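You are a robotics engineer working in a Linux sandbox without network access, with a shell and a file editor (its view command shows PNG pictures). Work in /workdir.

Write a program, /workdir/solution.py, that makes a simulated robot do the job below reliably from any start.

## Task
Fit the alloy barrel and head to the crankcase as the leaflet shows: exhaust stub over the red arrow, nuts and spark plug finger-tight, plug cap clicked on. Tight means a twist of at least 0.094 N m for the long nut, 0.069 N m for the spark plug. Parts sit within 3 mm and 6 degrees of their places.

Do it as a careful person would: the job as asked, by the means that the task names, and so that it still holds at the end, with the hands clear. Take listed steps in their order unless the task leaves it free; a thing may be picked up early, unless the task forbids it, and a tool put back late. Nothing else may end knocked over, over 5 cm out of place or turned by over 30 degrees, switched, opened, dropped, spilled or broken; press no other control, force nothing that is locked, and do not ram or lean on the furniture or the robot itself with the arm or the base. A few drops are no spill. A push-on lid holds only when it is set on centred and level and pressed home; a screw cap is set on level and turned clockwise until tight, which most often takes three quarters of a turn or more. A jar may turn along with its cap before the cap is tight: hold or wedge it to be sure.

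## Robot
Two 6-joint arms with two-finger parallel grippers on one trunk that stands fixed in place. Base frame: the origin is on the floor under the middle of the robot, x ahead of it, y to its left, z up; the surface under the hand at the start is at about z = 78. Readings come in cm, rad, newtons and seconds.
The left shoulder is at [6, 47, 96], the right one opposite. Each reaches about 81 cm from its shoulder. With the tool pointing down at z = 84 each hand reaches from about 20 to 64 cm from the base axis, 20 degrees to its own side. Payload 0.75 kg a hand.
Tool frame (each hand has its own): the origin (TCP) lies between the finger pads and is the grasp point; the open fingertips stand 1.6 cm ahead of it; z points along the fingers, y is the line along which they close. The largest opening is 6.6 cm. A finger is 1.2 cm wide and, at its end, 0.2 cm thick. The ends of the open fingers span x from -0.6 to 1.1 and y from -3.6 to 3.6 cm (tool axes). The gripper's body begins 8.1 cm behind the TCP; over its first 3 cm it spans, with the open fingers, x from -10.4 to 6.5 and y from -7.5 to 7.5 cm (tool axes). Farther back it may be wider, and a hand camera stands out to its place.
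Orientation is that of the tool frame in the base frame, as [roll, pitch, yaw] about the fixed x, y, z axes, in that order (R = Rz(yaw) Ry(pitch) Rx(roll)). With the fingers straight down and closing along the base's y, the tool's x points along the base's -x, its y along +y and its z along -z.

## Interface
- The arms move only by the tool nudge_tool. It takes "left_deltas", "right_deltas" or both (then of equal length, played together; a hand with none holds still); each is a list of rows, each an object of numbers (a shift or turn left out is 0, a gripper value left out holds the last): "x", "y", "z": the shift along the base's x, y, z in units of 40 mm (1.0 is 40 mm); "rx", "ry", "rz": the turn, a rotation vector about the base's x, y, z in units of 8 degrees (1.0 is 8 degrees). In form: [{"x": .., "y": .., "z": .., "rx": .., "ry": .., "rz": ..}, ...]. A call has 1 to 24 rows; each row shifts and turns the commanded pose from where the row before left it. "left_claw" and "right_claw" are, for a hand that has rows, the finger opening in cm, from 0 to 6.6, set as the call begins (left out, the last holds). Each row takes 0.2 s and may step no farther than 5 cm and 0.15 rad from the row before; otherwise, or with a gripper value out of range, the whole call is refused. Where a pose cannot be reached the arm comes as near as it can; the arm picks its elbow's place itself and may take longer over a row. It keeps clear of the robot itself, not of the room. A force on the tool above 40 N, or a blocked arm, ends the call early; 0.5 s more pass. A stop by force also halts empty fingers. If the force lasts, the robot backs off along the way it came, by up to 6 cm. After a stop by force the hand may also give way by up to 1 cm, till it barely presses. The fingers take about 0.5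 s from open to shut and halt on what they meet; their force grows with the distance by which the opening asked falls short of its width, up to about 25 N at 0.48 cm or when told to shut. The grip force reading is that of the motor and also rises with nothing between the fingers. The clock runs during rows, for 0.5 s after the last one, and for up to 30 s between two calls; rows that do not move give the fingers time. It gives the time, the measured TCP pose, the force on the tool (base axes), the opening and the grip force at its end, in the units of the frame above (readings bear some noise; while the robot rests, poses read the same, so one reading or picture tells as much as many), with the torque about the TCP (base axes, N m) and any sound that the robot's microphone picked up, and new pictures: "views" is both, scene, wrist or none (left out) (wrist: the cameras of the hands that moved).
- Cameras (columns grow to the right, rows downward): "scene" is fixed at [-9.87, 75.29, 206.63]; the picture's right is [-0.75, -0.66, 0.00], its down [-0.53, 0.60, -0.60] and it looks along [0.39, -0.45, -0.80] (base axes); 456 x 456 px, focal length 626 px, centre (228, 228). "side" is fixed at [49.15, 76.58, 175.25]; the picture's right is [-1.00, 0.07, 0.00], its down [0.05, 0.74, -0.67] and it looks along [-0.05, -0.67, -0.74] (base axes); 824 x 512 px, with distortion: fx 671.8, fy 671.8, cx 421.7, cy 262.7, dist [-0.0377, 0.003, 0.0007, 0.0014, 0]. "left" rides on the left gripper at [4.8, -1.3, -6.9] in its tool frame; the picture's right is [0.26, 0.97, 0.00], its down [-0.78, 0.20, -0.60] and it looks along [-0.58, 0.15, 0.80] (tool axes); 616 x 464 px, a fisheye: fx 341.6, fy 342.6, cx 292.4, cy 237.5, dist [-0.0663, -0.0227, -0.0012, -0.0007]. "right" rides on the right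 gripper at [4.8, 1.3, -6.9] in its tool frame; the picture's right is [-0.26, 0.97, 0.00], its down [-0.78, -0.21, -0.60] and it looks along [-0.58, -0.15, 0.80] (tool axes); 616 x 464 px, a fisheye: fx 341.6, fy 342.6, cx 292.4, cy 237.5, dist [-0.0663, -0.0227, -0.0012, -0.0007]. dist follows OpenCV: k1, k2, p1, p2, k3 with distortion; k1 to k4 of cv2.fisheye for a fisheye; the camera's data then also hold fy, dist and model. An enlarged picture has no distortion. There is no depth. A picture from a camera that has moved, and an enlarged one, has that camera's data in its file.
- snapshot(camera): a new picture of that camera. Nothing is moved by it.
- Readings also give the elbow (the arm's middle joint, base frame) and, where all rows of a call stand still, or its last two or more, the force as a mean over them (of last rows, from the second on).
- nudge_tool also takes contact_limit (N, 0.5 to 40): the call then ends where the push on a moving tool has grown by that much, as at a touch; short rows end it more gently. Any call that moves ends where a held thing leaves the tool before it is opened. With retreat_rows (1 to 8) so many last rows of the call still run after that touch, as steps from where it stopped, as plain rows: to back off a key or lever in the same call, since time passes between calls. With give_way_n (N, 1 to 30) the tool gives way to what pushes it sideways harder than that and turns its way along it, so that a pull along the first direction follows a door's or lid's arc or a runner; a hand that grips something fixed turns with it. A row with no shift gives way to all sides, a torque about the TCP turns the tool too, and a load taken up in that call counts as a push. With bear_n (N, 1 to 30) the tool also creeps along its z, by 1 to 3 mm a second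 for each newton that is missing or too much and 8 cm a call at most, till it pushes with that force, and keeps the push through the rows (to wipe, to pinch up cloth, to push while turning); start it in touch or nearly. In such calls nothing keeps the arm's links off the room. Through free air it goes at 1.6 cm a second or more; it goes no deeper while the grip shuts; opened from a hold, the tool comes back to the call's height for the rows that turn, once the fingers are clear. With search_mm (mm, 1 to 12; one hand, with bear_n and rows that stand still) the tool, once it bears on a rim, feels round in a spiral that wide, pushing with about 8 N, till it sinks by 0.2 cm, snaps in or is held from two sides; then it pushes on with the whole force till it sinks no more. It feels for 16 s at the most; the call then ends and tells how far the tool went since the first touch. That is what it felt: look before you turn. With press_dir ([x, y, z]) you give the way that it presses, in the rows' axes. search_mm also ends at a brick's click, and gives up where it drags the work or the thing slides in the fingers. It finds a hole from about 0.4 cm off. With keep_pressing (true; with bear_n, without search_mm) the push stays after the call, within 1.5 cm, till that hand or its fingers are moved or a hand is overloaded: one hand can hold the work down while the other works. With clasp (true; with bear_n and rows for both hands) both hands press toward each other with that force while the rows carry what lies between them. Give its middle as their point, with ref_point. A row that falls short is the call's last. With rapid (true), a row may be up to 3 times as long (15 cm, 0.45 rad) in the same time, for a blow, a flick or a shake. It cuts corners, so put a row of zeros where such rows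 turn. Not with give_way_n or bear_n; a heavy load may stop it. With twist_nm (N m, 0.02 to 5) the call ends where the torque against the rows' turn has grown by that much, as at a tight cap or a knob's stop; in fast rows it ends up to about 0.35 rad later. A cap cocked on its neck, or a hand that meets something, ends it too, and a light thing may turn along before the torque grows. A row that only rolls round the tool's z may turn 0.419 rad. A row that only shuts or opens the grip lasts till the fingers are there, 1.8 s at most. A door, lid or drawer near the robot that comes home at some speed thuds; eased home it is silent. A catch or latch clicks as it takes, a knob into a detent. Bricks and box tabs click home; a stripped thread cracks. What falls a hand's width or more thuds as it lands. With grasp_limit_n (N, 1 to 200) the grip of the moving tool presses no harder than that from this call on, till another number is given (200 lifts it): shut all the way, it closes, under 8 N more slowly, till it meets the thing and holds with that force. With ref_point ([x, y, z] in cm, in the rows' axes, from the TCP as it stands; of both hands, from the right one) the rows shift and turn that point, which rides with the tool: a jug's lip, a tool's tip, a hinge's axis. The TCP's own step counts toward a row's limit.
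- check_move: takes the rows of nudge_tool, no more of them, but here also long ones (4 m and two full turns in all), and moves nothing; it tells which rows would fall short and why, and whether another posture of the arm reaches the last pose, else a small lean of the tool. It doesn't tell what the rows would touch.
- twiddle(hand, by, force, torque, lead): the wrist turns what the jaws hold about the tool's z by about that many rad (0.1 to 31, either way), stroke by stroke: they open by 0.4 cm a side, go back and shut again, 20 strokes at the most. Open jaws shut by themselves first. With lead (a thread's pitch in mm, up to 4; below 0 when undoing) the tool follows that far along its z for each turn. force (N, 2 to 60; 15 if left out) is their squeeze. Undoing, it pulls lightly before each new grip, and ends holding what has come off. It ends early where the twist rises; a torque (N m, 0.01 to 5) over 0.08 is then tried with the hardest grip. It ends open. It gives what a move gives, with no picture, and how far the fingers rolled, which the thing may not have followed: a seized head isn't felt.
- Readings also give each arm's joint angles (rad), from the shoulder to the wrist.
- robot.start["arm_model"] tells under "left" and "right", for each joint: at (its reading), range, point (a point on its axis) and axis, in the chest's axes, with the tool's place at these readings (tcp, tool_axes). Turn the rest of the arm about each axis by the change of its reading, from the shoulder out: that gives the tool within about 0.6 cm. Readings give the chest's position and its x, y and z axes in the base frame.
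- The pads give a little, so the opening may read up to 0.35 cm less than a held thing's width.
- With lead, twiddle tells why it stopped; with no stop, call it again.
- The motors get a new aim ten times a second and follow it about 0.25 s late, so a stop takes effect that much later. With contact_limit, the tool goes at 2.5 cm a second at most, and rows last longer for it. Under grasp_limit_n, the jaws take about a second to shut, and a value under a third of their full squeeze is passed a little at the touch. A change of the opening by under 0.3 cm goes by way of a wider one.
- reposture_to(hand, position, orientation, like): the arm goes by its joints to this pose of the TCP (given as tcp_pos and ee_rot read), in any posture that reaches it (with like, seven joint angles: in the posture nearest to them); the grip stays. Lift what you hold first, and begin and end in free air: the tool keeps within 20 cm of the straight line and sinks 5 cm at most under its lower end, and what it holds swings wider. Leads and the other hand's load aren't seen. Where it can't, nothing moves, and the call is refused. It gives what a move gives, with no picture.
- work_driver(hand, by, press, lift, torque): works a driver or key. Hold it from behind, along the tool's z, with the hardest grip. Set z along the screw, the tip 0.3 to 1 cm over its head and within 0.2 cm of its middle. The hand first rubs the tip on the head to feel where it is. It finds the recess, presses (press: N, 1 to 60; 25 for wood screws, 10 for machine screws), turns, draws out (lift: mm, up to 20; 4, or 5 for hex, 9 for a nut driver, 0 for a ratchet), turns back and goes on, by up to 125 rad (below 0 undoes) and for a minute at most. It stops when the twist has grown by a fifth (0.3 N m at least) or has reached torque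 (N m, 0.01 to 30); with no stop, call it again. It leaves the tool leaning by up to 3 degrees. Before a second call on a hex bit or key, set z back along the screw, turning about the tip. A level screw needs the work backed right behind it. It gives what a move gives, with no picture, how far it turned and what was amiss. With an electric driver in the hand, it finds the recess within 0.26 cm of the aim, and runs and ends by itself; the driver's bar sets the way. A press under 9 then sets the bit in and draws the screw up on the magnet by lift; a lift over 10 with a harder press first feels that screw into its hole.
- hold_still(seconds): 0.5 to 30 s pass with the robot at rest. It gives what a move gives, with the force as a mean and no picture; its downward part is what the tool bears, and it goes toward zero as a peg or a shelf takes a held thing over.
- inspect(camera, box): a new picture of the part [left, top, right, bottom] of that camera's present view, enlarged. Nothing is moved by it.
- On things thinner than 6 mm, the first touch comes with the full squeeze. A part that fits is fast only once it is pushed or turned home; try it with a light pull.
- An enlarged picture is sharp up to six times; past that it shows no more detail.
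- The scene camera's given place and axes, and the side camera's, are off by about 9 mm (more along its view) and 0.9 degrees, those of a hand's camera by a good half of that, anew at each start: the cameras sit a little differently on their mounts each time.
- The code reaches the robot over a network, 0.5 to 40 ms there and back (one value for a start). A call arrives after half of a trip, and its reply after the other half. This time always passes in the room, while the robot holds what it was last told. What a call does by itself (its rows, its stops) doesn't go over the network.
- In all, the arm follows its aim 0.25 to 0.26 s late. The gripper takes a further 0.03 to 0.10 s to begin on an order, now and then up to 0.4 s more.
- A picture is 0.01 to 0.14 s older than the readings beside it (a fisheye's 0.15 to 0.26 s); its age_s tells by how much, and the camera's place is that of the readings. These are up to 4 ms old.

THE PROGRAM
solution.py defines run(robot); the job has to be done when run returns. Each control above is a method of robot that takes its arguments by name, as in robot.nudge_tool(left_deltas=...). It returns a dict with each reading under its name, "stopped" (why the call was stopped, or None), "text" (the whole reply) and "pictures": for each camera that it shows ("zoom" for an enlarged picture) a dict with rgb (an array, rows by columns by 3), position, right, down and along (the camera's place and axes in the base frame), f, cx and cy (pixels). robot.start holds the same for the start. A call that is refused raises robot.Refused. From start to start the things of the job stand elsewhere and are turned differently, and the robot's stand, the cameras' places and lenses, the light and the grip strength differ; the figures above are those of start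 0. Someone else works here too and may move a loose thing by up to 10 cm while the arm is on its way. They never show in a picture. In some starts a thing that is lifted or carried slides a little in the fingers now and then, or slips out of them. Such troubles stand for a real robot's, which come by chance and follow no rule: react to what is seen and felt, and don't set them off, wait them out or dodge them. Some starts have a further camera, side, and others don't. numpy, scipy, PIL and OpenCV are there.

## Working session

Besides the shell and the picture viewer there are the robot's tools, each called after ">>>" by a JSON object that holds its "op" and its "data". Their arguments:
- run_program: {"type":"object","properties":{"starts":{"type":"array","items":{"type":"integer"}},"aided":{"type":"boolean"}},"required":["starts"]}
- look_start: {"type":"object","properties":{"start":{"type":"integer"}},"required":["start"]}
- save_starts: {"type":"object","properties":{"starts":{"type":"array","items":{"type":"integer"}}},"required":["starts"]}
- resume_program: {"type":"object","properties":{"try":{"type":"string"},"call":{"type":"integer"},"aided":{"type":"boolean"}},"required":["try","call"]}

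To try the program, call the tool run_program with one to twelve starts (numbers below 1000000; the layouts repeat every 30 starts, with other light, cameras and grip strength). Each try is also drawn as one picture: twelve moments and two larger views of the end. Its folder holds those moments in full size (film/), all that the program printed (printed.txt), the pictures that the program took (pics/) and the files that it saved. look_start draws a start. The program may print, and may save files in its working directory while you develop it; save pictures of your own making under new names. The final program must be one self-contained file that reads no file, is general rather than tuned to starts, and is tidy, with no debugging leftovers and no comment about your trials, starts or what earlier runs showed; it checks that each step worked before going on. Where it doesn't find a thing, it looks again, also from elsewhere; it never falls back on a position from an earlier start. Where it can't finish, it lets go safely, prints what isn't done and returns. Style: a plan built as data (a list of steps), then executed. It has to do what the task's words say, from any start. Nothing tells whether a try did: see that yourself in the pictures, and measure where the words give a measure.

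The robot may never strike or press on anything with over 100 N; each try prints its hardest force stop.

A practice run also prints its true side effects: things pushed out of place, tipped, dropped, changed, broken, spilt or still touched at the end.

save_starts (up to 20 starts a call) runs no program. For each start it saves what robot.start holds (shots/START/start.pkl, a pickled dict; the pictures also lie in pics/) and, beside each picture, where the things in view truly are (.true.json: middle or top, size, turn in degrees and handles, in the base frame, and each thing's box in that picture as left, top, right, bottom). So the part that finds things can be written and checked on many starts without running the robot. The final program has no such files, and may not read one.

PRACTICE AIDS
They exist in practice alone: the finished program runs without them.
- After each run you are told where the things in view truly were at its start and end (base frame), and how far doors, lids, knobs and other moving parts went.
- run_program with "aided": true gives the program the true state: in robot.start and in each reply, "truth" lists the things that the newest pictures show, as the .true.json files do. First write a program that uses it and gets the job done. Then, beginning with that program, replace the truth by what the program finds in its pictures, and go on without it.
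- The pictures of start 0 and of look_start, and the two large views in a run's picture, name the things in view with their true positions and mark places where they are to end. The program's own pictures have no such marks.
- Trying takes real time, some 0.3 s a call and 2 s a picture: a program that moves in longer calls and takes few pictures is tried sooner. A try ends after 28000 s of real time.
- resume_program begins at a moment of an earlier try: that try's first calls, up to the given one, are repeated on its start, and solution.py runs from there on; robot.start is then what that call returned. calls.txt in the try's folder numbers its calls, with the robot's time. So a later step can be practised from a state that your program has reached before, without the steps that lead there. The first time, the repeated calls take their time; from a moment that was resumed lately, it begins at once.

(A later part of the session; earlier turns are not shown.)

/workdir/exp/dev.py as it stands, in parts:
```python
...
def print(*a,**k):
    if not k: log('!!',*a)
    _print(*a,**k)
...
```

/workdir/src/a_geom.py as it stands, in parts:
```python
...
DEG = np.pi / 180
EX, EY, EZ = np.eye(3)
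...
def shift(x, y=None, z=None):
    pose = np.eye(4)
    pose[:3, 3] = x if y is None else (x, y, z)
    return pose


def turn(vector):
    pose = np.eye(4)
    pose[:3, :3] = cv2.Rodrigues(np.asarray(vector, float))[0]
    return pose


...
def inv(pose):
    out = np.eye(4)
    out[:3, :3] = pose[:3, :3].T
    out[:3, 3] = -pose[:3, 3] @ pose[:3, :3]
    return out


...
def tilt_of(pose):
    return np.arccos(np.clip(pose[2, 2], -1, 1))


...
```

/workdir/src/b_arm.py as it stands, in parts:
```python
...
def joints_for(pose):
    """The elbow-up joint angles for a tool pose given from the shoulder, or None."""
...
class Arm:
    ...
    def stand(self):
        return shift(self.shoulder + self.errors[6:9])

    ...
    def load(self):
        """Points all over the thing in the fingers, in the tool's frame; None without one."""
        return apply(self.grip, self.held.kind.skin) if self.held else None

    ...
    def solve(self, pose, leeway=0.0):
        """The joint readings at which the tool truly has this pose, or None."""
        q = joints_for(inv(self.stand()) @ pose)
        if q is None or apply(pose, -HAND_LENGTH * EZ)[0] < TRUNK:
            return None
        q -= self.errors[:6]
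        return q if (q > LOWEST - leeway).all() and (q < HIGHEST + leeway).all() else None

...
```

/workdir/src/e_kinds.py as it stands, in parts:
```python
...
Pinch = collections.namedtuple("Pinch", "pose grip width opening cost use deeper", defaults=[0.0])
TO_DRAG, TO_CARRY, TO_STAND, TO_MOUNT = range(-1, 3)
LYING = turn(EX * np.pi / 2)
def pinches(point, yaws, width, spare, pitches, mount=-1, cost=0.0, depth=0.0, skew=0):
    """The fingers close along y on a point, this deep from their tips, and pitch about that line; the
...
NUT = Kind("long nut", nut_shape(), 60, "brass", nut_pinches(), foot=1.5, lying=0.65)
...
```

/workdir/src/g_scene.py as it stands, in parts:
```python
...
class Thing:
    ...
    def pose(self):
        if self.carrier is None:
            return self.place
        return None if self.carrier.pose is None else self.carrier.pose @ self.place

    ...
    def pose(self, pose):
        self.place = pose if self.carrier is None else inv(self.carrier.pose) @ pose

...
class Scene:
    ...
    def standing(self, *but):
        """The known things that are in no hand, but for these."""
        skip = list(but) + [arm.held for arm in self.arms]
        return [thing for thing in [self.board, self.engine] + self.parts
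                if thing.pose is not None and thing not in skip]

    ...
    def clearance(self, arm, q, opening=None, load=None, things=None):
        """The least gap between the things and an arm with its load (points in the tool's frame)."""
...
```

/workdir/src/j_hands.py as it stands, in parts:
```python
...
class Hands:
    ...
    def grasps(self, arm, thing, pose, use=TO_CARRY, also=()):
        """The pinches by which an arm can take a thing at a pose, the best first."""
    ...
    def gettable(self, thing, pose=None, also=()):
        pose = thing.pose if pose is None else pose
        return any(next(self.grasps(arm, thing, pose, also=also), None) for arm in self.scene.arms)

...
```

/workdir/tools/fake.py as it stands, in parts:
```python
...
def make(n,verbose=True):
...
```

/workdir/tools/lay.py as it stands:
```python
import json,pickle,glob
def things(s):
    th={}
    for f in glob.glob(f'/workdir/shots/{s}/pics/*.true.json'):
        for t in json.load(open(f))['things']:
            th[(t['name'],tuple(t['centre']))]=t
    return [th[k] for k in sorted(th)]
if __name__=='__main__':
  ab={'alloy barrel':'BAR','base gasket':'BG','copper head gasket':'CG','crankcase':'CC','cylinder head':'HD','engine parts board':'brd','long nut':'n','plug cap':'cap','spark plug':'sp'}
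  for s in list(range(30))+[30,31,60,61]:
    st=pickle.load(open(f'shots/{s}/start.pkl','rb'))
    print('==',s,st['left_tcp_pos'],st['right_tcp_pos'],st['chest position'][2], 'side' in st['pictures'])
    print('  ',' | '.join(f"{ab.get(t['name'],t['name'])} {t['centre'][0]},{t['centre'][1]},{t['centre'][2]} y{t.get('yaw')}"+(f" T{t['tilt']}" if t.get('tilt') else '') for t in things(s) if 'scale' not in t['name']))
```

```bash
cd /workdir && export OMP_NUM_THREADS=1 OPENBLAS_NUM_THREADS=1; python3 tools/fake.py 23; python3 tools/lay.py 23 2>/dev/null | head -30; cat src/e_kinds.py
```

```text
23 FAIL run a long nut down: neither hand can get at the long nut cpu 18 calls 353 t 534 R:barrel(60,-24)L10>(43,-44) R:head(42,-16)L0>(53,-58) R:nut(40,-25)L0>(49,-34) L:nut(42,7)L0>(38,0) R:crankc(54,4)L38>(53,-5) R:crankc(52,-4)L30>(51,-13) R:crankc(50,-13)L30>(43,-18) R:crankc(45,-19)L30>(43,-20) L:gasket(41,22)L10>(48,-2)FLAT R:gasket(48,-2)L0! R:barrel(43,-44)L0! L:gasket(55,21)L10>(48,-1)FLAT R:gasket(48,-1)L0! R:head(53,-58)L0! R:nut(49,-34)L0 R:nut(38,0)L0 L:nut(34,10)L8>(38,-5) R:nut(38,-5)L0
== 0 [37.55, 64.8, 103.91] [35.73, -21.59, 105.08] 95.99 True
   BAR 58.2,-27.4,83.2 y-105.0 | BG 46.2,6.5,80.1 y-84.0 | CG 60.0,6.0,80.0 y-98.0 | CC 59.0,-11.0,89.2 y-90.0 | HD 42.5,-37.3,80.7 y-2.0 | brd 54.0,-11.0,79.3 y-90.0 | n 38.0,-14.2,79.5 y158.0 | n 39.1,-3.5,78.7 y32.0 T90 | n 64.3,13.9,80.7 y166.0 | n 68.4,-13.2,79.5 y88.0 | cap 45.2,16.5,81.7 y-70.0 | sp 55.1,20.2,82.4 y76.0
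== 1 [27.16, 10.04, 107.8] [38.56, -26.71, 105.13] 95.98 True
   BAR 55.2,-21.7,83.2 y0.0 | BG 41.2,16.5,80.1 y-84.0 | CG 55.0,16.0,80.0 y-98.0 | CC 55.9,-4.4,89.2 y12.0 | HD 40.3,-30.5,80.7 y53.0 | brd 49.0,-1.0,79.3 y-90.0 | n 33.7,24.7,78.6 y-127.0 T90 | n 38.8,5.7,80.7 y-169.0 | n 39.6,-19.5,80.7 y-128.0 | n 40.4,25.1,80.7 y-127.0 | cap 33.9,33.2,79.0 y50.0 T90 | sp 42.6,33.9,81.2 y73.0 | vice jaw 32.0,-64.0,85.0 yNone
== 2 [28.4, 5.09, 105.02] [34.51, -23.5, 105.19] 95.99 True
   BAR 56.7,-27.3,83.2 y93.0 | BG 36.2,11.5,80.1 y-84.0 | CG 50.0,11.0,80.0 y-98.0 | CC 56.3,-11.2,89.1 y93.0 T2 | HD 32.3,-22.7,80.7 y158.0 | brd 44.0,-6.0,79.3 y-90.0 | n 28.7,-0.5,79.5 y78.0 | n 44.7,-8.9,80.7 y-1.0 | n 50.1,19.5,80.7 y16.0 | n 54.5,27.9,79.5 y27.0 | cap 33.5,27.8,80.5 y-50.0 | sp 40.2,27.6,81.2 y57.0
== 3 [26.42, 11.72, 108.05] [26.28, -11.98, 109.06] 95.99 True
   BAR 60.5,-18.3,83.2 y141.0 | BG 41.2,21.5,80.1 y-84.0 | CG 55.0,21.0,80.0 y-98.0 | CC 54.0,4.0,89.2 y-90.0 | HD 39.3,-23.5,80.7 y-78.0 | brd 49.0,4.0,79.3 y-90.0 | n 33.6,26.2,79.5 y46.0 | n 36.3,-5.9,80.7 y-154.0 | n 43.6,30.5,80.7 y32.0 | n 56.2,-6.5,80.7 y-78.0 | cap 54.5,28.7,81.7 y158.0 | sp 40.5,39.5,81.2 y37.0
== 4 [33.1, 12.18, 105.05] [32.35, -14.04, 105.09] 96.0 True
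   BAR 58.2,-20.7,83.2 y44.0 | BG 41.2,21.5,80.1 y-84.0 | CG 55.0,21.0,80.0 y-98.0 | CC 56.3,0.3,89.2 y13.0 | HD 41.8,-16.0,80.7 y-85.0 | brd 49.0,4.0,79.3 y-90.0 | n 32.4,13.0,79.5 y7.0 | n 43.1,-7.4,80.7 y167.0 | n 46.8,35.2,80.7 y-37.0 | n 56.3,30.6,80.7 y87.0 | cap 39.3,9.9,81.7 y36.0 | sp 50.1,39.2,81.2 y6.0
== 5 [28.13, 6.58, 104.95] [32.82, -25.9, 110.67] 96.0 True
   BAR 60.3,-30.8,82.6 y-125.0 T15 | BG 36.2,6.5,80.1 y-84.0 | CG 50.0,6.0,80.0 y-98.0 | CC 49.0,-11.0,89.2 y-90.0 | HD 36.1,-28.9,80.7 y-108.0 | engine leaflet 69.0,10.0,91.3 y-90.0 | brd 44.0,-11.0,79.3 y-90.0 | n 30.7,22.6,78.6 y64.0 T90 | n 37.6,-40.3,80.7 y109.0 | n 38.8,-13.0,80.7 y-31.0 | n 39.6,-6.1,80.7 y-166.0 | cap 28.0,6.2,80.5 y-114.0 | sp 53.6,21.5,81.2 y66.0
== 6 [26.99, 10.38, 109.71] [29.5, -19.52, 113.93] 96.0 True
   BAR 58.0,-25.2,83.2 y-159.0 | BG 39.7,20.2,80.1 y-84.0 | CG 53.5,19.7,80.0 y-98.0 | CC 59.1,-6.8,89.1 y176.0 T2 | HD 38.5,-16.6,80.7 y-49.0 | brd 47.6,2.7,79.3 y-90.0 | n 33.1,-1.6,79.5 y-101.0 | n 41.3,4.2,80.7 y-35.0 | n 42.6,-6.0,80.7 y47.0 | n 43.6,-2.8,80.7 y-168.0 | cap 56.2,32.9,81.7 y-62.0 | sp 45.5,33.8,82.4 y-44.0
== 7 [28.31, 5.58, 104.9] [29.38, -19.67, 110.32] 96.0 True
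   BAR 60.4,-29.4,82.5 y150.0 T18 | BG 36.2,11.5,80.1 y-84.0 | CG 50.0,11.0,80.0 y-98.0 | CC 49.0,-6.0,89.2 y-90.0 | HD 37.0,-21.4,80.7 y-97.0 | brd 44.0,-6.0,79.3 y-90.0 | n 27.7,-6.9,79.5 y121.0 | n 29.0,-12.7,79.5 y-14.0 | n 55.7,-18.0,80.7 y171.0 | n 59.8,-6.7,79.5 y75.0 | cap 35.6,20.8,81.7 y38.0 | sp 31.1,24.6,82.4 y77.0
== 8 [31.71, 15.58, 104.98] [32.48, -13.84, 104.98] 95.99 True
   BAR 59.5,-23.4,83.2 y-22.0 | BG 41.2,21.5,80.1 y-84.0 | CG 55.0,21.0,80.0 y-98.0 | CC 54.0,4.0,89.2 y-90.0 | HD 39.0,-18.5,80.7 y-50.0 | brd 49.0,4.0,79.3 y-90.0 | n 32.9,8.9,79.5 y107.0 | n 41.4,-7.4,80.7 y-54.0 | n 44.9,13.0,80.7 y-178.0 | n 60.9,13.5,80.7 y-87.0 | cap 32.9,20.0,80.5 y-26.0 | sp 58.0,29.1,82.4 y115.0
== 9 [26.33, 11.97, 109.53] [33.27, -11.55, 105.03] 95.98 True
   BAR 64.6,-18.5,82.7 y-69.0 T17 | BG 41.2,21.5,80.1 y-84.0 | CG 55.0,21.0,80.0 y-98.0 | CC 52.0,3.1,89.2 y70.0 | HD 38.9,-22.9,80.7 y103.0 | brd 49.0,4.0,79.3 y-90.0 | n 36.8,31.0,80.7 y129.0 | n 40.1,13.3,80.7 y-90.0 | n 46.1,30.1,80.7 y121.0 | n 63.6,5.6,79.5 y-34.0 | cap 34.0,11.8,80.5 y119.0 | sp 48.8,37.3,81.2 y-117.0
== 10 [28.23, 5.9, 104.92] [33.0, -25.73, 112.21] 96.0 True
   BAR 60.4,-29.1,83.2 y-17.0 | BG 41.2,6.5,80.1 y-84.0 | CG 55.0,6.0,80.0 y-98.0 | CC 54.0,-11.0,89.2 y-90.0 | HD 41.7,-39.4,80.7 y175.0 | brd 49.0,-11.0,79.3 y-90.0 | n 32.9,-31.4,79.5 y30.0 | n 36.7,-5.4,80.7 y108.0 | n 38.2,23.3,78.6 y-33.0 T90 | n 63.5,-10.1,79.5 y104.0 | cap 42.1,20.4,81.7 y-9.0 | sp 54.1,20.0,82.4 y2.0
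== 11 [28.72, 2.48, 104.87] [41.7, -36.39, 108.8] 95.99 True
   BAR 56.7,-28.6,83.2 y0.0 | BG 35.9,9.5,80.1 y-85.0 | CG 49.7,8.9,80.0 y-99.0 | CC 48.6,-8.1,89.2 y-91.0 | HD 36.3,-37.3,80.7 y92.0 | brd 43.6,-8.1,79.3 y-91.0 | n 27.4,-2.8,79.5 y180.0 | n 31.5,19.8,80.7 y-100.0 | n 37.1,-6.6,80.7 y-60.0 | n 44.9,-27.6,80.7 y-177.0 | cap 38.5,29.3,80.5 y-178.0 | sp 54.3,29.5,81.2 y165.0 | vice jaw 26.9,-69.0,85.0 yNone
== 12 [28.47, 4.42, 104.87] [31.92, -26.95, 110.02] 96.0 True
   BAR 61.2,-33.7,83.2 y122.0 | BG 41.2,6.5,80.1 y-84.0 | CG 55.0,6.0,80.0 y-98.0 | CC 54.0,-11.0,89.2 y-90.0 | HD 44.3,-37.0,80.7 y4.0 | brd 49.0,-11.0,79.3 y-90.0 | n 32.5,-5.0,79.5 y-179.0 | n 34.4,-13.3,79.5 y93.0 | n 37.5,-7.1,80.7 y36.0 | n 45.0,-17.0,80.7 y-4.0 | cap 39.5,17.1,81.7 y-82.0 | sp 48.9,23.1,81.2 y135.0
== 13 [33.35, 11.5, 104.97] [26.77, -10.85, 109.07] 96.0 True
   BAR 59.3,-15.8,83.2 y126.0 | BG 41.2,21.5,80.1 y-84.0 | CG 55.0,21.0,80.0 y-98.0 | CC 54.0,4.0,89.2 y-90.0 | HD 40.6,-25.4,80.7 y-15.0 | brd 49.0,4.0,79.3 y-90.0 | n 33.3,-11.9,79.5 y59.0 | n 36.7,-2.2,80.7 y21.0 | n 38.4,31.8,80.7 y-25.0 | n 50.3,29.7,80.7 y1.0 | cap 59.1,32.9,81.7 y144.0 | sp 59.6,29.0,82.4 y71.0
== 14 [27.8, 7.88, 105.02] [35.44, -22.09, 105.13] 96.01 True
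   BAR 62.7,-26.3,83.2 y144.0 | BG 41.2,16.5,80.1 y-84.0 | CG 55.0,16.0,80.0 y-98.0 | CC 61.8,-6.4,89.2 y-130.0 | HD 44.2,-27.7,80.7 y-103.0 | brd 49.0,-1.0,79.3 y-90.0 | n 32.7,-5.7,79.5 y-141.0 | n 33.4,17.6,79.5 y-30.0 | n 37.4,24.7,80.7 y147.0 | n 55.1,6.2,80.7 y-23.0 | cap 40.1,-0.5,81.7 y16.0 | sp 42.9,31.7,81.2 y84.0
# ---------------------------------------------------------------- kinds of things, and how to hold them

# A way to hold a thing: the tool's pose in its frame, its pose in the shut tool, its width between the
# fingers, their opening on the way, how poor a hold it is, what the hold is good for, and how much
# deeper the fingers go if nothing stops them.
Pinch = collections.namedtuple("Pinch", "pose grip width opening cost use deeper", defaults=[0.0])
TO_DRAG, TO_CARRY, TO_STAND, TO_MOUNT = range(-1, 3)
LYING = turn(EX * np.pi / 2)


def pinches(point, yaws, width, spare, pitches, mount=-1, cost=0.0, depth=0.0, skew=0):
    """The fingers close along y on a point, this deep from their tips, and pitch about that line; the
    whole is turned by each yaw (degrees). With a pitch up to mount the thing can be mounted. Fingers
    that come askew turn the thing square as they shut."""
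    hands = [(pitch, turn(EZ * flip) @ turn(EY * (np.pi + pitch * DEG)) @ shift(EZ * depth - PAD))
             for flip in (0, np.pi) for pitch in pitches]
    places, askew = [turn(EZ * yaw * DEG) @ shift(point) for yaw in yaws], turn(EX * skew * DEG)
    return [Pinch(place @ askew @ hand, inv(place @ hand), width, min(width + 2 * spare, FULL_OPENING),
                  cost + abs(pitch) / 150 + abs(skew) / 15, int(abs(pitch) <= mount) + int(abs(pitch) <= 50))
            for place in places for pitch, hand in hands]


def rod_pinches(width, height, others, steepest=135):
    """Ways to hold a small part: along its axis with the fingertips at a height, or anyhow at others."""
    holds = pinches(EZ * height, (0, 60, 120), width, 0.8, [0], mount=0)
    holds += pinches(EZ * height, (20, 40, 80, 100, 140, 160), width, 0.8, [0], mount=0, cost=0.4)
    styles = [(0.8, 0.4, 0, 0.2), (0.4, 0.15, 0, 1.2), (0.9, 0.3, 25, 0.2), (0.9, 0.3, -25, 0.2),
              (1.1, 0.15, 40, 0.5), (1.1, 0.15, -40, 0.5)]
    for (spare, depth, skew, cost), z, yaw in itertools.product(styles, others, range(0, 180, 15)):
        holds += pinches(EZ * z, [yaw], width, spare, np.arange(-steepest, steepest + 1, 7.5), depth=depth,
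                         skew=skew, cost=cost + 0.2 * (yaw % 60 > 0) + 0.4 * abs(z - others[0]))
    return holds


def nut_pinches():
    """From either end, since both are alike."""
    holds, over = rod_pinches(1.3, 1.7, (1.6, 2.3, 0.9), 90), shift(0, 0, 3.0) @ turn(EX * np.pi)
    return holds + [pinch._replace(pose=over @ pinch.pose) for pinch in holds]


def gasket_pinches(rim, bore):
    """Between two studs' holes, with a finger in the bore. Unless the tips have room to reach below it,
    the hand must stand square on it; else it can only drag it, with both tips in the bore."""
    yaws = [side + aside for side in range(0, 360, 90) for aside in (-15, 15)]
    holds = [pinch._replace(deeper=0.35)
             for pinch in pinches([0, (rim + bore) / 2, 0.02], yaws, rim - bore, 0.55, [0], mount=0, cost=1.0)]
    for pitch in range(-40, 41, 10):
        corner = 0.54 * abs(math.sin(pitch * DEG))
        holds += [pinch._replace(deeper=0.7 - below) for below in (0.55, 0.25) for pinch in pinches(
            [0, (rim + bore) / 2, corner - below], yaws, rim - bore, 0.55, [pitch], mount=20, cost=1.1 - 2 * below)]
        holds += [pinch._replace(use=TO_DRAG, deeper=1.5) for skew in (0, 20, -20) for pinch in pinches(
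            EZ * (corner + 0.3), range(0, 180, 20), 0.0, 0.1, [pitch], skew=skew)]
    return holds


def barrel_pinches():
    """By the wall, with a finger in the bore, which lets a pitched finger in only a little way."""
    holds = pinches([0, 3.82, 6.3], range(0, 360, 90), 3.65, 0.8, (-10, 0, 10), mount=10, depth=0.15)
    for pitch, aside, skew in itertools.product((15, 22, 30, 38, -15, -22, -30, -38), (0, 20, -20), (0, 8, -8)):
        holds += pinches([-pitch / 55, 3.65, 7.0], range(aside, 340, 90), 3.95, 0.7, [pitch], mount=15,
                         cost=0.5 + abs(pitch) / 20 + abs(aside) / 40, skew=skew)
    return holds


def stud_pinches():
    """By the root of a stud, from outside."""
    around = pinches(EZ * (DECK + 1.8), range(0, 180, 15), 0.55, 0.7, (30, -30, 38, -38, 46, -46, 54, -54), depth=1.0)
    return [pinch._replace(pose=shift(*stud, 0) @ pinch.pose, grip=pinch.grip @ shift(*-stud, 0),
                           cost=unit(pinch.pose[:2, 2]) @ unit(stud))
            for stud in STUDS for pinch in around if unit(pinch.pose[:2, 2]) @ unit(stud) < -0.4]


class Kind:
    """A sort of thing: its shape, the turn after which it looks alike, and how it is held and rests.
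    Its bulk is what fingers meet: the shape, and a disc (radius, bottom, top) where it has a rim."""

    def __init__(self, name, shape, period=360, colour=None, holds=(), foot=0.0, lying=None, rim=None, weight=0.0):
        self.name, self.shape, self.period, self.colour = name, shape, period * DEG, colour
        self.holds, self.foot, self.weight = holds, foot, weight
        self.pinches = Pinch(*map(np.array, zip(*holds))) if holds else None     # the holds as arrays
        self.bulk = Shape(1.0).add(shape, np.eye(4))
        if rim:
            self.bulk.prism(ring(rim[0] + 0.1, 20), *rim[1:])
        corners = np.concatenate(shape.solids)
        self.height = corners[:, 2].max()
        self.radius = norm(corners[:, :2], axis=1).max()
        self.fair = 0.58 if self.radius < 2 else 0.7      # the merit of a fit that counts as finding it
        self.middle = EZ * self.height / 2
        self.size = norm(corners - self.middle, axis=1).max()
        self.rests = [np.eye(4)] + ([] if lying is None else [shift(0, 0, lying) @ LYING @ shift(-self.middle)])
        points = np.concatenate(self.bulk.solids + [shape.edges[:, :3]])
        self.skin = points[np.unique(points // 0.8, axis=0, return_index=True)[1]]


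FIXTURES = fixtures_shape()
STUB = stub_shape().prism(rectangle(4.68, 4.68, 1.55, steps=3), 2.8, 8.0)      # with the fins that hide it
WORKPLACE = Kind("board", workplace_shape())
CRANKCASE = Kind("crankcase", crankcase_shape(), 360, "blue", stud_pinches())
BASE_GASKET = Kind("base gasket", gasket_shape(3.891, 0.99, 2.551), 90, "green",
                   gasket_pinches(4.85, 2.55), foot=4.9, rim=(4.85, 0, 0.1))
HEAD_GASKET = Kind("copper head gasket", gasket_shape(3.585, 0.8, 2.096), 90, "copper",
                   gasket_pinches(4.55, 2.1), foot=4.6, rim=(4.55, 0, 0.1))
BARREL = Kind("alloy barrel", barrel_shape(), 360, "metal", barrel_pinches(), foot=3.2, rim=(5.65, 1.4, 8.0),
              weight=4.5)
HEAD = Kind("cylinder head", head_shape(), 180, "metal", foot=5.7, rim=(5.65, 0, 1.15), weight=2.8,
            holds=pinches(EZ * 2.05, [90], 5.83, 0.5, range(-40, 41, 10), mount=20, depth=0.15))
NUT = Kind("long nut", nut_shape(), 60, "brass", nut_pinches(), foot=1.5, lying=0.65)
PLUG = Kind("spark plug", plug_shape(), 60, "metal", rod_pinches(1.05, 3.3, (3.6, 4.6)), foot=1.5, lying=0.8)
CAP = Kind("plug cap", cap_shape(), 0, "red", rod_pinches(1.95, 2.4, (2.2, 3.4)), foot=1.8, lying=1.0)
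ENGINE = Kind("finished engine", CRANKCASE.shape, rim=(6.2, DECK, 22.0))
GASKETS = [BASE_GASKET, HEAD_GASKET]
PARTS = GASKETS + [BARREL, HEAD, NUT, NUT, NUT, NUT, PLUG, CAP]
```

```bash
cd /workdir && export OMP_NUM_THREADS=1 OPENBLAS_NUM_THREADS=1; python3 tools/lay.py 2>/dev/null | grep -A1 "== 23 "; ls shots/23/pics; grep -n "BOARD_HALF\|FOOT_HALF\|GASKET_RESTS\|RISER" src/*.py | head -20; cat exp/q5.py
```

```text
== 23 [31.7, 15.61, 104.97] [31.42, -16.09, 109.24] 96.0 True
   BAR 60.0,-22.9,83.2 y-163.0 | BG 41.2,21.5,80.1 y-84.0 | CG 55.0,21.0,80.0 y-98.0 | CC 54.0,4.0,89.2 y-90.0 | HD 41.8,-16.0,80.7 y-85.0 | brd 49.0,4.0,79.3 y-90.0 | n 34.0,10.5,79.5 y78.0 | n 39.7,-25.1,80.7 y-162.0 | n 42.4,6.7,80.7 y78.0 | n 65.0,-5.0,78.6 y159.0 T90 | cap 39.5,32.5,81.7 y169.0 | sp 41.4,11.9,82.4 y28.0
000_left.json
000_left.png
000_left.true.json
000_right.json
000_right.png
000_right.true.json
000_scene.json
000_scene.png
000_scene.true.json
000_side.json
000_side.png
000_side.true.json
src/d_shapes.py:4:BOARD_HALF = np.array([13.5, 31.5])
src/d_shapes.py:6:RISERS = [(-7.8, 14.5), (-7.8, 20.5), (6, 14.2), (6, 19.8)]
src/d_shapes.py:7:RISER_HEIGHT = 0.8
src/d_shapes.py:8:GASKET_RESTS = np.array([(-7.8, 17.5), (6, 17), (-6.6, -5), (-6.6, 0), (-6.6, 5)])     # on risers, or two pegs
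src/d_shapes.py:10:FOOT_HALF = np.array([7.46, 6.77])
src/d_shapes.py:79:    for centre in RISERS:
src/d_shapes.py:80:        shape.prism(rectangle(1.9, 0.65, centre=centre), 0, RISER_HEIGHT)
src/d_shapes.py:89:    board, table = rectangle(*BOARD_HALF), rectangle(39, 82, centre=(21, 9))
src/d_shapes.py:94:    foot, deck = rectangle(*FOOT_HALF), rectangle(3.9, 3.9, 1.0)
src/f_calibrate.py:33:            self.levels[len(self.places)] = BOARD_TOP + RISER_HEIGHT * (thing.kind.height < 1)
src/g_scene.py:74:        return apply(self.board.pose, np.concatenate(FIXTURES.solids[:len(PEGS + RISERS)]))
src/g_scene.py:81:        return (BOARD_HALF - np.abs(self.on_board(point)[:2])).min()
src/g_scene.py:98:        return levels + [BOARD_TOP + RISER_HEIGHT] * int(kind in GASKETS)
src/g_scene.py:103:        raised = norm(self.on_board(middle)[:2] - RISERS, axis=1).min() < 5
src/g_scene.py:104:        for rest, level in itertools.product(kind.rests, (TABLE, BOARD_TOP, BOARD_TOP + RISER_HEIGHT * raised)):
src/g_scene.py:190:            costs[:, self.on_board(places)[:, 0] < -BOARD_HALF[0]] += 100
src/h_recognise.py:64:        corners = apply(flat(40, 75, 0, yaw), at_height(rectangle(*2 * BOARD_HALF), 0))
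src/i_sight.py:118:                mask &= (covered(view, [apply(board, at_height(rectangle(*BOARD_HALF - 0.7), 0))])
src/j_hands.py:23:    return norm(np.maximum(np.abs(local) - FOOT_HALF, 0), axis=2)
src/j_hands.py:84:        inside = (BOARD_HALF - np.abs(local[:, :2])).min(axis=1)
import sys;sys.argv=sys.argv[:1]
exec(open('/workdir/tools/fake.py').read())
tiles=[]
for n in range(30):
    robot,job=make(n);sc=job.scene;R=lambda t,a=job.right:norm((t.middle()-a.shoulder)[:2])
    b,h=sc.parts[2:4]
    print(n,'eng',sc.engine.middle()[:2].round(),'r%.0f'%R(sc.engine),'| barrel',b.middle().round(),'r%.0f l%.0f'%(R(b),R(b,job.left)),'in %.0f'%sc.inside_board(b.middle()),'| head',h.middle().round(),'r%.0f l%.0f'%(R(h),R(h,job.left)),'in %.0f'%sc.inside_board(h.middle()))
    img=np.full((210,330,3),255,np.uint8);px=lambda p:np.round(np.c_[(38-p[:,1])*4,(78-p[:,0])*4]).astype(np.int32)
    cv2.fillConvexPoly(img,px(apply(sc.board.pose,at_height(rectangle(*BOARD_HALF),0))),(190,220,240))
    for s in FIXTURES.solids: cv2.fillConvexPoly(img,cv2.convexHull(px(apply(sc.board.pose,s))),(170,170,170))
    for t,c in zip([sc.engine]+sc.parts,[(200,100,0),(0,160,0),(0,100,220),(60,60,60),(160,90,160)]+[(0,150,170)]*4+[(0,0,0),(0,0,255)]):
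        for s in t.kind.shape.solids: cv2.fillConvexPoly(img,cv2.convexHull(px(apply(t.pose,s))),c)
    for r in (47,55): cv2.circle(img,tuple(map(int,px(job.right.shoulder[None])[0])),r*4,(0,0,200),1)
    cv2.putText(img,str(n),(5,200),0,.7,(0,0,0),2);tiles.append(img)
cv2.imwrite('/tmp/lay.png',np.vstack([np.hstack(tiles[i:i+5]) for i in range(0,30,5)]))
```

View /workdir/shots/23/pics/000_scene.png

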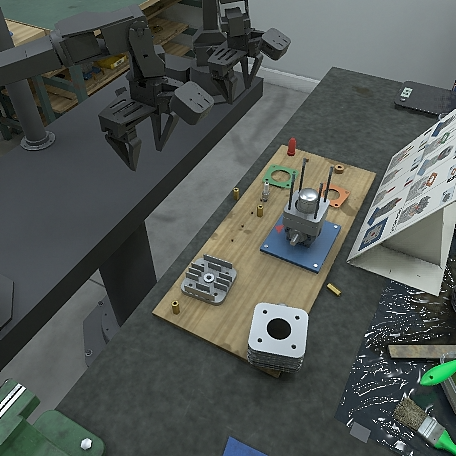

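```bash
cd /workdir && export OMP_NUM_THREADS=1 OPENBLAS_NUM_THREADS=1; cat src/g_scene.py | sed -n 1,175p; cat > exp/q6.py <<'E'
import sys;sys.argv=sys.argv[:1]
exec(open('/workdir/tools/fake.py').read())
robot,job=make(23);sc=job.scene;H=job.hands
nut=[p for p in sc.parts if p.kind is NUT and tilt_of(p.pose)>1][0]
print(nut.pose.round(2))
eng=sc.engine.pose
for name,hide in [('none',[]),('engine',[sc.engine])]+[(p.kind.name,[p]) for p in sc.parts if p is not nut]+[('all',[sc.engine]+[p for p in sc.parts if p is not nut])]:
    ps=[h.pose for h in hide]
    for h in hide: h.pose=None
    for a in sc.arms:
        g=list(H.grasps(a,nut,nut.pose))
        if g: print(name,a.side,len(g),[(round(180-tilt_of(nut.pose@p.pose)/DEG),round(p.cost,1)) for p in g[:8]]);G=g
    for h,p in zip(hide,ps): h.pose=p
for p in G:
    q=job.right.solve(nut.pose@p.pose);print(q.round(2),[(t.kind.name,round(c,2)) for t in sc.standing(nut) for c in [sc.clearance(job.right,q,p.opening,None,[t])] if c<3])
for dx in range(-8,9,2):
    row=''
    for dy in range(-8,9,2):
        sc.engine.pose=shift(dx,dy,0)@eng;row+='G' if H.gettable(nut) else '.'
    print(dx,row)
E
python3 exp/q6.py
```

```text
# ---------------------------------------------------------------- the scene, and ways through it

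TRANSIT = 2.0           # room kept on the way from one place to another
SAFE_HEIGHT = 102.0     # what the hand keeps above while the scene is unknown


class Thing:
    """A thing of the job. Its pose is None while unknown, and follows that of its carrier."""

    def __init__(self, kind, pose=None):
        self.kind = kind
        self.carrier = None     # what it is mounted on
        self.place = pose       # its pose on the carrier, or else in the base frame
        self.last = None        # where it was before it went missing
        self.seat = None        # the seat that it is meant for
        self.misses = []        # the tool's poses in failed tries to take it

    @property
    def pose(self):
        if self.carrier is None:
            return self.place
        return None if self.carrier.pose is None else self.carrier.pose @ self.place

    @pose.setter
    def pose(self, pose):
        self.place = pose if self.carrier is None else inv(self.carrier.pose) @ pose

    def rest_on(self, carrier):
        pose, self.carrier = self.pose, carrier
        self.pose = pose

    def middle(self):
        return apply(self.pose, self.kind.middle)

    def lose(self):
        if self.pose is not None:
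            self.last, self.carrier, self.place = self.middle(), None, None


class Scene:
    """Where things are, and how an arm gets about between them."""

    def __init__(self, arms):
        self.arms = arms
        self.board, self.engine = Thing(WORKPLACE), Thing(CRANKCASE)
        self.parts = [Thing(kind) for kind in PARTS]
        self.surveyed = False
        self.chance = np.random.default_rng(0)

    def standing(self, *but):
        """The known things that are in no hand, but for these."""
        skip = list(but) + [arm.held for arm in self.arms]
        return [thing for thing in [self.board, self.engine] + self.parts
                if thing.pose is not None and thing not in skip]

    def mounted(self):
        return [part for part in self.parts if part.carrier is not None]

    def assembly(self, thing, riders):
        """A thing with others that are on it, as one kind of thing, which fits less exactly."""
        shape = Shape(1.0).add(thing.kind.shape, np.eye(4))
        for rider in riders:
            shape.add(rider.kind.shape, inv(thing.pose) @ rider.pose)
        kind = Kind(thing.kind.name, shape)
        kind.fair = 0.5
        return kind

    def on_board(self, points):
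        """Points in the board's frame."""
        return apply(inv(self.board.pose), points)

    def pegs(self):
        """The corners of the pegs and blocks that stand on the board."""
        return apply(self.board.pose, np.concatenate(FIXTURES.solids[:len(PEGS + RISERS)]))

    def nearest_arms(self, point):
        return sorted(self.arms, key=lambda arm: norm(point - arm.shoulder) + 5 * arm.outward)

    def inside_board(self, point):
        """How far a point lies inside the board's rim; negative beside it."""
        return (BOARD_HALF - np.abs(self.on_board(point)[:2])).min()

    def engine_tops(self, kind):
        """The levels high up on the engine on which a thing may come to lie."""
        tops = [apply(part.pose, 2 * part.kind.middle)[2] for part in self.mounted() if part.kind.weight]
        return [self.engine.pose[2, 3] + (STUD_TOP if kind.radius > 2 else 19.0)] + tops

    def levels(self, kind, point):
        """The levels on which a thing near a point may rest."""
        if self.board.pose is None:
            return [BOARD_TOP]
        if point[2] > BOARD_TOP + DECK + 1:
            return self.engine_tops(kind)
        inside = self.inside_board(point)
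        levels = [BOARD_TOP] * int(inside > -kind.size) + [TABLE] * int(inside < 2.5 - kind.foot)
        if self.engine.pose is not None and norm((point - self.engine.middle())[:2]) < 11:
            levels.append(BOARD_TOP + PLATE_TOP)
        return levels + [BOARD_TOP + RISER_HEIGHT] * int(kind in GASKETS)

    def settled(self, kind, pose):
        """The exact pose of a thing that rests flat at about this pose; the same pose if it leans."""
        middle, up = apply(pose, kind.middle), pose[:3, 2]
        raised = norm(self.on_board(middle)[:2] - RISERS, axis=1).min() < 5
        for rest, level in itertools.product(kind.rests, (TABLE, BOARD_TOP, BOARD_TOP + RISER_HEIGHT * raised)):
            height = level + apply(rest, kind.middle)[2]
            if abs(middle[2] - height) < 0.3 and abs(tilt_of(pose) - tilt_of(rest)) * kind.radius < 0.15:
                yaw = math.atan2(up[0], -up[1]) if tilt_of(rest) > 1 else yaw_of(pose)
                return flat(*middle[:2], level, yaw) @ rest
        return pose

    def clearance(self, arm, q, opening=None, load=None, things=None):
        """The least gap between the things and an arm with its load (points in the tool's frame)."""
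        links = [arm.stand() @ pose for pose in link_poses(q + arm.errors[:6])]
        balls = hand_balls(round(arm.opening if opening is None else opening, 1), arm.outward)
        if load is not None:
            balls = np.r_[balls, at_height(load, 0)]
        forearm = np.linspace(links[2][:3, 3], links[3][:3, 3], 10)
        points = np.r_[apply(links[-1], balls[:, :3]), forearm]
        radii = np.r_[balls[:, 3], np.full(len(forearm), 4.0)]
        least = 2 * TRANSIT if self.surveyed else (points[:, 2] - radii).min() - SAFE_HEIGHT
        for thing in self.standing() if things is None else things:
            local = apply(inv(thing.pose), points)
            near = norm(local - thing.kind.middle, axis=1) - radii < thing.kind.size + least + 0.3
            if near.any():
                least = min(least, (thing.kind.bulk.gap(local[near]) - radii[near]).min())
        return least

    def might_fit(self, arm, tools, openings, things):
        """A quick test of which tool poses leave the hand clear of the things."""
        balls = np.array([hand_balls(round(opening, 1), arm.outward)[:70] for opening in openings]).reshape(-1, 70, 4)
        points = (balls[..., :3] @ tools[:, :3, :3].transpose(0, 2, 1) + tools[:, None, :3, 3]).reshape(-1, 3)
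        radii, hit = balls[..., 3].ravel(), np.zeros(len(points), bool)
        for thing in things:
            local = apply(inv(thing.pose), points)
            near = norm(local - thing.kind.middle, axis=1) - radii < thing.kind.size + 1
            hit[near] |= thing.kind.bulk.gap(local[near]) < radii[near]
        return ~hit.reshape(-1, 70).any(axis=1)

    def reach(self, arm, pose, rise, opening, things, load=None):
        """The joint angles for a pose that the tool can come straight down to from rise higher."""
        q, above = arm.solve(pose), arm.solve(shift(0, 0, rise) @ pose)
        if q is None or above is None or np.abs(q - above).max() > 1:
            return None
        if self.clearance(arm, q, opening, None, things) < 0.0:
            return None
        path = arm.line(pose, shift(0, 0, rise) @ pose)
        free = path and all(self.clearance(arm, step, opening, load, things) > 0.15 for step in path)
        return q if free else None

    def home(self, arm):
        return arm.solve(arm.leaning([30, 34 * arm.outward, 113], 5 * DEG))

    def waypoints(self, arm, goal):
        """Postures by way of which an arm might get to a goal: raised, drawn in, swung aside, at random,
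        and with the hand tucked in to spare the shoulder."""
        nodes = [arm.q, goal]
        for q in np.linspace(arm.q, goal, 4):
            nodes += [q + [0, -up, 0, 0, up, 0] for up in (0.07, 0.15, 0.27, 0.42, 0.6)]
            nodes += [q + [0, -up - 0.2, 0.35, 0, up - 0.15, 0] for up in (0.0, 0.2)]
            nodes.append(np.r_[q[0], self.home(arm)[1:5], q[5]])
            nodes += list(q + self.chance.normal([0, -0.25, 0, 0, 0.1, 0], 0.2, (4, 6)))
        for q, aside, up in itertools.product((arm.q, goal), (-0.1, 0.1), (0.04, 0.3)):
            nodes.append(q + [aside, -up, 0.05, 0, up - 0.05, 0])
        if arm.burden(arm.q) > HEAVY:
            swing, shoulder, elbow, *wrist = arm.q
            for aside in (0, 0.15, -0.15, -0.3, -0.5, -0.7):
                nodes.append([swing + aside, shoulder, elbow, *wrist])
                nodes += [[swing + aside, shoulder - up, elbow + down + up, 0, HIGHEST[4], wrist[2]]
                          for up, down in ((0, -0.2), (0, 0), (0, 0.2), (0.2, -0.1), (0.4, -0.1))]
        return np.r_[nodes[:2], np.clip(nodes[2:], np.minimum(LOWEST, arm.q), HIGHEST)]

    def way(self, arm, goal, room):
        """A short way to a posture that soon gains this room, keeps a load over the table and does
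        not raise a heavily laden shoulder; None if there is none."""
        load, nodes = arm.load(), self.waypoints(arm, goal)
[[-0.36  0.   -0.93 66.4 ]
 [-0.93 -0.    0.36 -5.54]
 [ 0.    1.    0.   78.65]
 [ 0.    0.    0.    1.  ]]
engine right 1 [(45, np.float64(3.9))]
all right 1 [(45, np.float64(3.9))]
[ 0.68  1.15  0.71 -0.46  0.57  0.65] [('board', np.float64(0.16)), ('crankcase', np.float64(-1.12)), ('alloy barrel', np.float64(0.24))]
-8 .GGGGGGGG
-6 ....GGGGG
-4 ....GGGGG
-2 .....GGGG
0 ......GGG
2 ......GGG
4 .....GGGG
6 .....GGGG
8 .....GGGG
```

```bash
cd /workdir && export OMP_NUM_THREADS=1 OPENBLAS_NUM_THREADS=1; sed -n 175,240p src/g_scene.py; python3 - <<'E'
import pickle
s=pickle.load(open('/workdir/shots/23/start.pkl','rb'))
print(s['arm_model']['right']['range'])
E
cat > exp/q7.py <<'E'
import sys;sys.argv=sys.argv[:1]
exec(open('/workdir/tools/fake.py').read())
extra=[]
for yaw in range(0,360,10):
    F=shift(0,0,1.5)@turn(EZ*yaw*DEG)@LYING
    for skew in (0,10,-10,20,-20):
        extra+=[p._replace(pose=F@p.pose,grip=p.grip@inv(F),use=TO_CARRY) for p in pinches([0,0,0],[0],3.0,0.6,[0],cost=1.5,depth=0.3,skew=skew)]
NUT.holds=NUT.holds+extra;NUT.pinches=Pinch(*map(np.array,zip(*NUT.holds)))
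robot,job=make(23);sc=job.scene;H=job.hands
nut=[p for p in sc.parts if p.kind is NUT and tilt_of(p.pose)>1][0]
for name,hide in [('none',[]),('engine',[sc.engine]),('barrel',[sc.parts[2]]),('all',[sc.engine]+[p for p in sc.parts if p is not nut])]:
    ps=[h.pose for h in hide]
    for h in hide: h.pose=None
    g=list(H.grasps(job.right,nut,nut.pose))
    print(name,len(g),[(round(180-tilt_of(nut.pose@p.pose)/DEG),round(p.cost,1),p.width) for p in g[:8]]);G=g
    for h,p in zip(hide,ps): h.pose=p
for p in extra:
    T=nut.pose@p.pose
    if T[2,2]>-.4: continue
    q=joints_for(inv(job.right.stand())@T)
    if q is not None and abs(q[5])<2: print(round(180-tilt_of(T)/DEG),q.round(2),[(t.kind.name,round(c,2)) for t in sc.standing(nut) for c in [sc.clearance(job.right,q,p.opening,None,[t])] if c<3])
E
python3 exp/q7.py
```

```text
        load, nodes = arm.load(), self.waypoints(arm, goal)
        places = np.array([arm.tool(q)[:3, 3] for q in nodes])
        levers = np.array([50, 50, 40, 20, 20, 10])
        ends = [(q, self.clearance(arm, q, load=load) - 0.15) for q in nodes[:2]]

        def needed(q):
            return min([room] + [gap + 0.025 * room ** 2 * norm((q - end) * levers) for end, gap in ends])

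        @functools.lru_cache(None)
        def free(i, j):
            steps = np.linspace(nodes[i], nodes[j], int(norm((nodes[i] - nodes[j]) * levers) / 1.5) + 2)
            return all(self.clearance(arm, q, load=load) >= needed(q) for q in self.chance.permutation(steps))

        costs = norm(places - places[:, None], axis=2) + 4 * norm(nodes - nodes[:, None], axis=2) + 2
        if arm.held:
            costs[:, self.on_board(places)[:, 0] < -BOARD_HALF[0]] += 100
            excess = np.maximum([arm.burden(q) - HEAVY for q in nodes], 0)
            costs += 400 * np.maximum(nodes[:, 1:2] - nodes[:, 1], 0) * np.maximum.outer(excess, excess) ** 2
        while True:
            lengths, before = dijkstra(costs, indices=0, return_predecessors=True)
            if not np.isfinite(lengths[1]):
                return None
            way = [1]
            while way[0] != 0:
                way.insert(0, before[way[0]])
            blocked = next((edge for edge in zip(way, way[1:]) if not free(*edge)), None)
            if blocked is None:
                return nodes[way[1:]]
            costs[blocked] = costs[blocked[::-1]] = np.inf

    def route(self, arm, goal):
        for room in (TRANSIT, 0.7 * TRANSIT, 0.4 * TRANSIT, 0.15 * TRANSIT):
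            way = self.way(arm, goal, room)
            if way is not None:
                return way
        raise Setback(f"the {arm.side} arm finds no free way")

    def back_off(self, arm):
        """Raises a hand till it is clear of everything, with its load."""
        for _ in range(8):
            if self.clearance(arm, arm.q, load=arm.load()) > 0.6:
                break
            arm.hoist(2.0)

    def travel(self, arm, goal):
        arm.anchor()
        arm.follow(self.route(arm, goal), 12.0 if arm.held else 16.0)

    def park(self, arm):
        if np.abs(arm.q - self.home(arm)).max() > 0.2:
            self.travel(arm, self.home(arm))

    def go(self, arm, goal):
        """Takes an arm to a posture, once the other one is out of the way."""
        if goal is None:
            raise Setback(f"the {arm.side} arm cannot reach far enough")
        for other in self.arms:
            if other is not arm:
                self.park(other)
        self.travel(arm, goal)
[[-3.05433, 3.05433], [-1.81514, 1.22173], [0.0, 0.0], [0.03491, 3.10669], [-3.05433, 3.05433], [-1.8326, 2.19911], [-3.05433, 3.05433]]
none 0 []
engine 1 [(45, np.float64(3.9), 1.3)]
barrel 0 []
all 1 [(45, np.float64(3.9), 1.3)]
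60 [ 0.44  1.22  0.73  1.2   0.7  -1.55] [('board', np.float64(-2.6)), ('crankcase', np.float64(1.15)), ('alloy barrel', np.float64(-3.12))]
60 [0.44 1.22 0.75 1.22 0.69 1.56] [('board', np.float64(-4.88)), ('crankcase', np.float64(1.11)), ('alloy barrel', np.float64(-3.68))]
61 [ 0.5   1.11  0.96  1.42  0.44 -1.77] [('board', np.float64(-2.79)), ('crankcase', np.float64(0.66)), ('alloy barrel', np.float64(-3.26))]
61 [0.49 1.12 0.97 1.46 0.44 1.33] [('board', np.float64(-4.99)), ('crankcase', np.float64(0.82)), ('alloy barrel', np.float64(-3.48))]
62 [0.55 1.07 1.1  1.96 0.24 0.85] [('board', np.float64(-4.89)), ('crankcase', np.float64(0.41)), ('alloy barrel', np.float64(-1.49)), ('cylinder head', np.float64(2.22))]
50 [ 0.47  1.27  0.52  0.8   0.8  -1.14] [('board', np.float64(-0.79)), ('crankcase', np.float64(0.9)), ('alloy barrel', np.float64(-1.53))]
50 [0.46 1.25 0.57 0.82 0.78 1.96] [('board', np.float64(-1.98)), ('crankcase', np.float64(1.1)), ('alloy barrel', np.float64(-4.82))]
51 [ 0.52  1.13  0.83  0.81  0.49 -1.19] [('board', np.float64(-1.04)), ('crankcase', np.float64(0.68)), ('alloy barrel', np.float64(-0.72))]
51 [0.51 1.12 0.86 0.84 0.48 1.91] [('board', np.float64(-2.12)), ('crankcase', np.float64(0.61)), ('alloy barrel', np.float64(-4.42))]
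53 [ 0.58  1.06  0.98  0.67  0.24 -1.05] [('board', np.float64(-1.45)), ('crankcase', np.float64(0.26)), ('alloy barrel', np.float64(0.13))]
41 [ 0.55  1.21  0.57  0.39  0.72 -0.8 ] [('board', np.float64(-0.57)), ('crankcase', np.float64(0.55)), ('alloy barrel', np.float64(1.26))]
44 [ 0.6   1.11  0.79  0.13  0.48 -0.57] [('board', np.float64(-0.89)), ('crankcase', np.float64(-0.01)), ('alloy barrel', np.float64(1.42))]
36 [ 0.63  1.28  0.38 -0.04  0.86 -0.46] [('board', np.float64(-0.87)), ('crankcase', np.float64(0.02)), ('alloy barrel', np.float64(2.81))]
```

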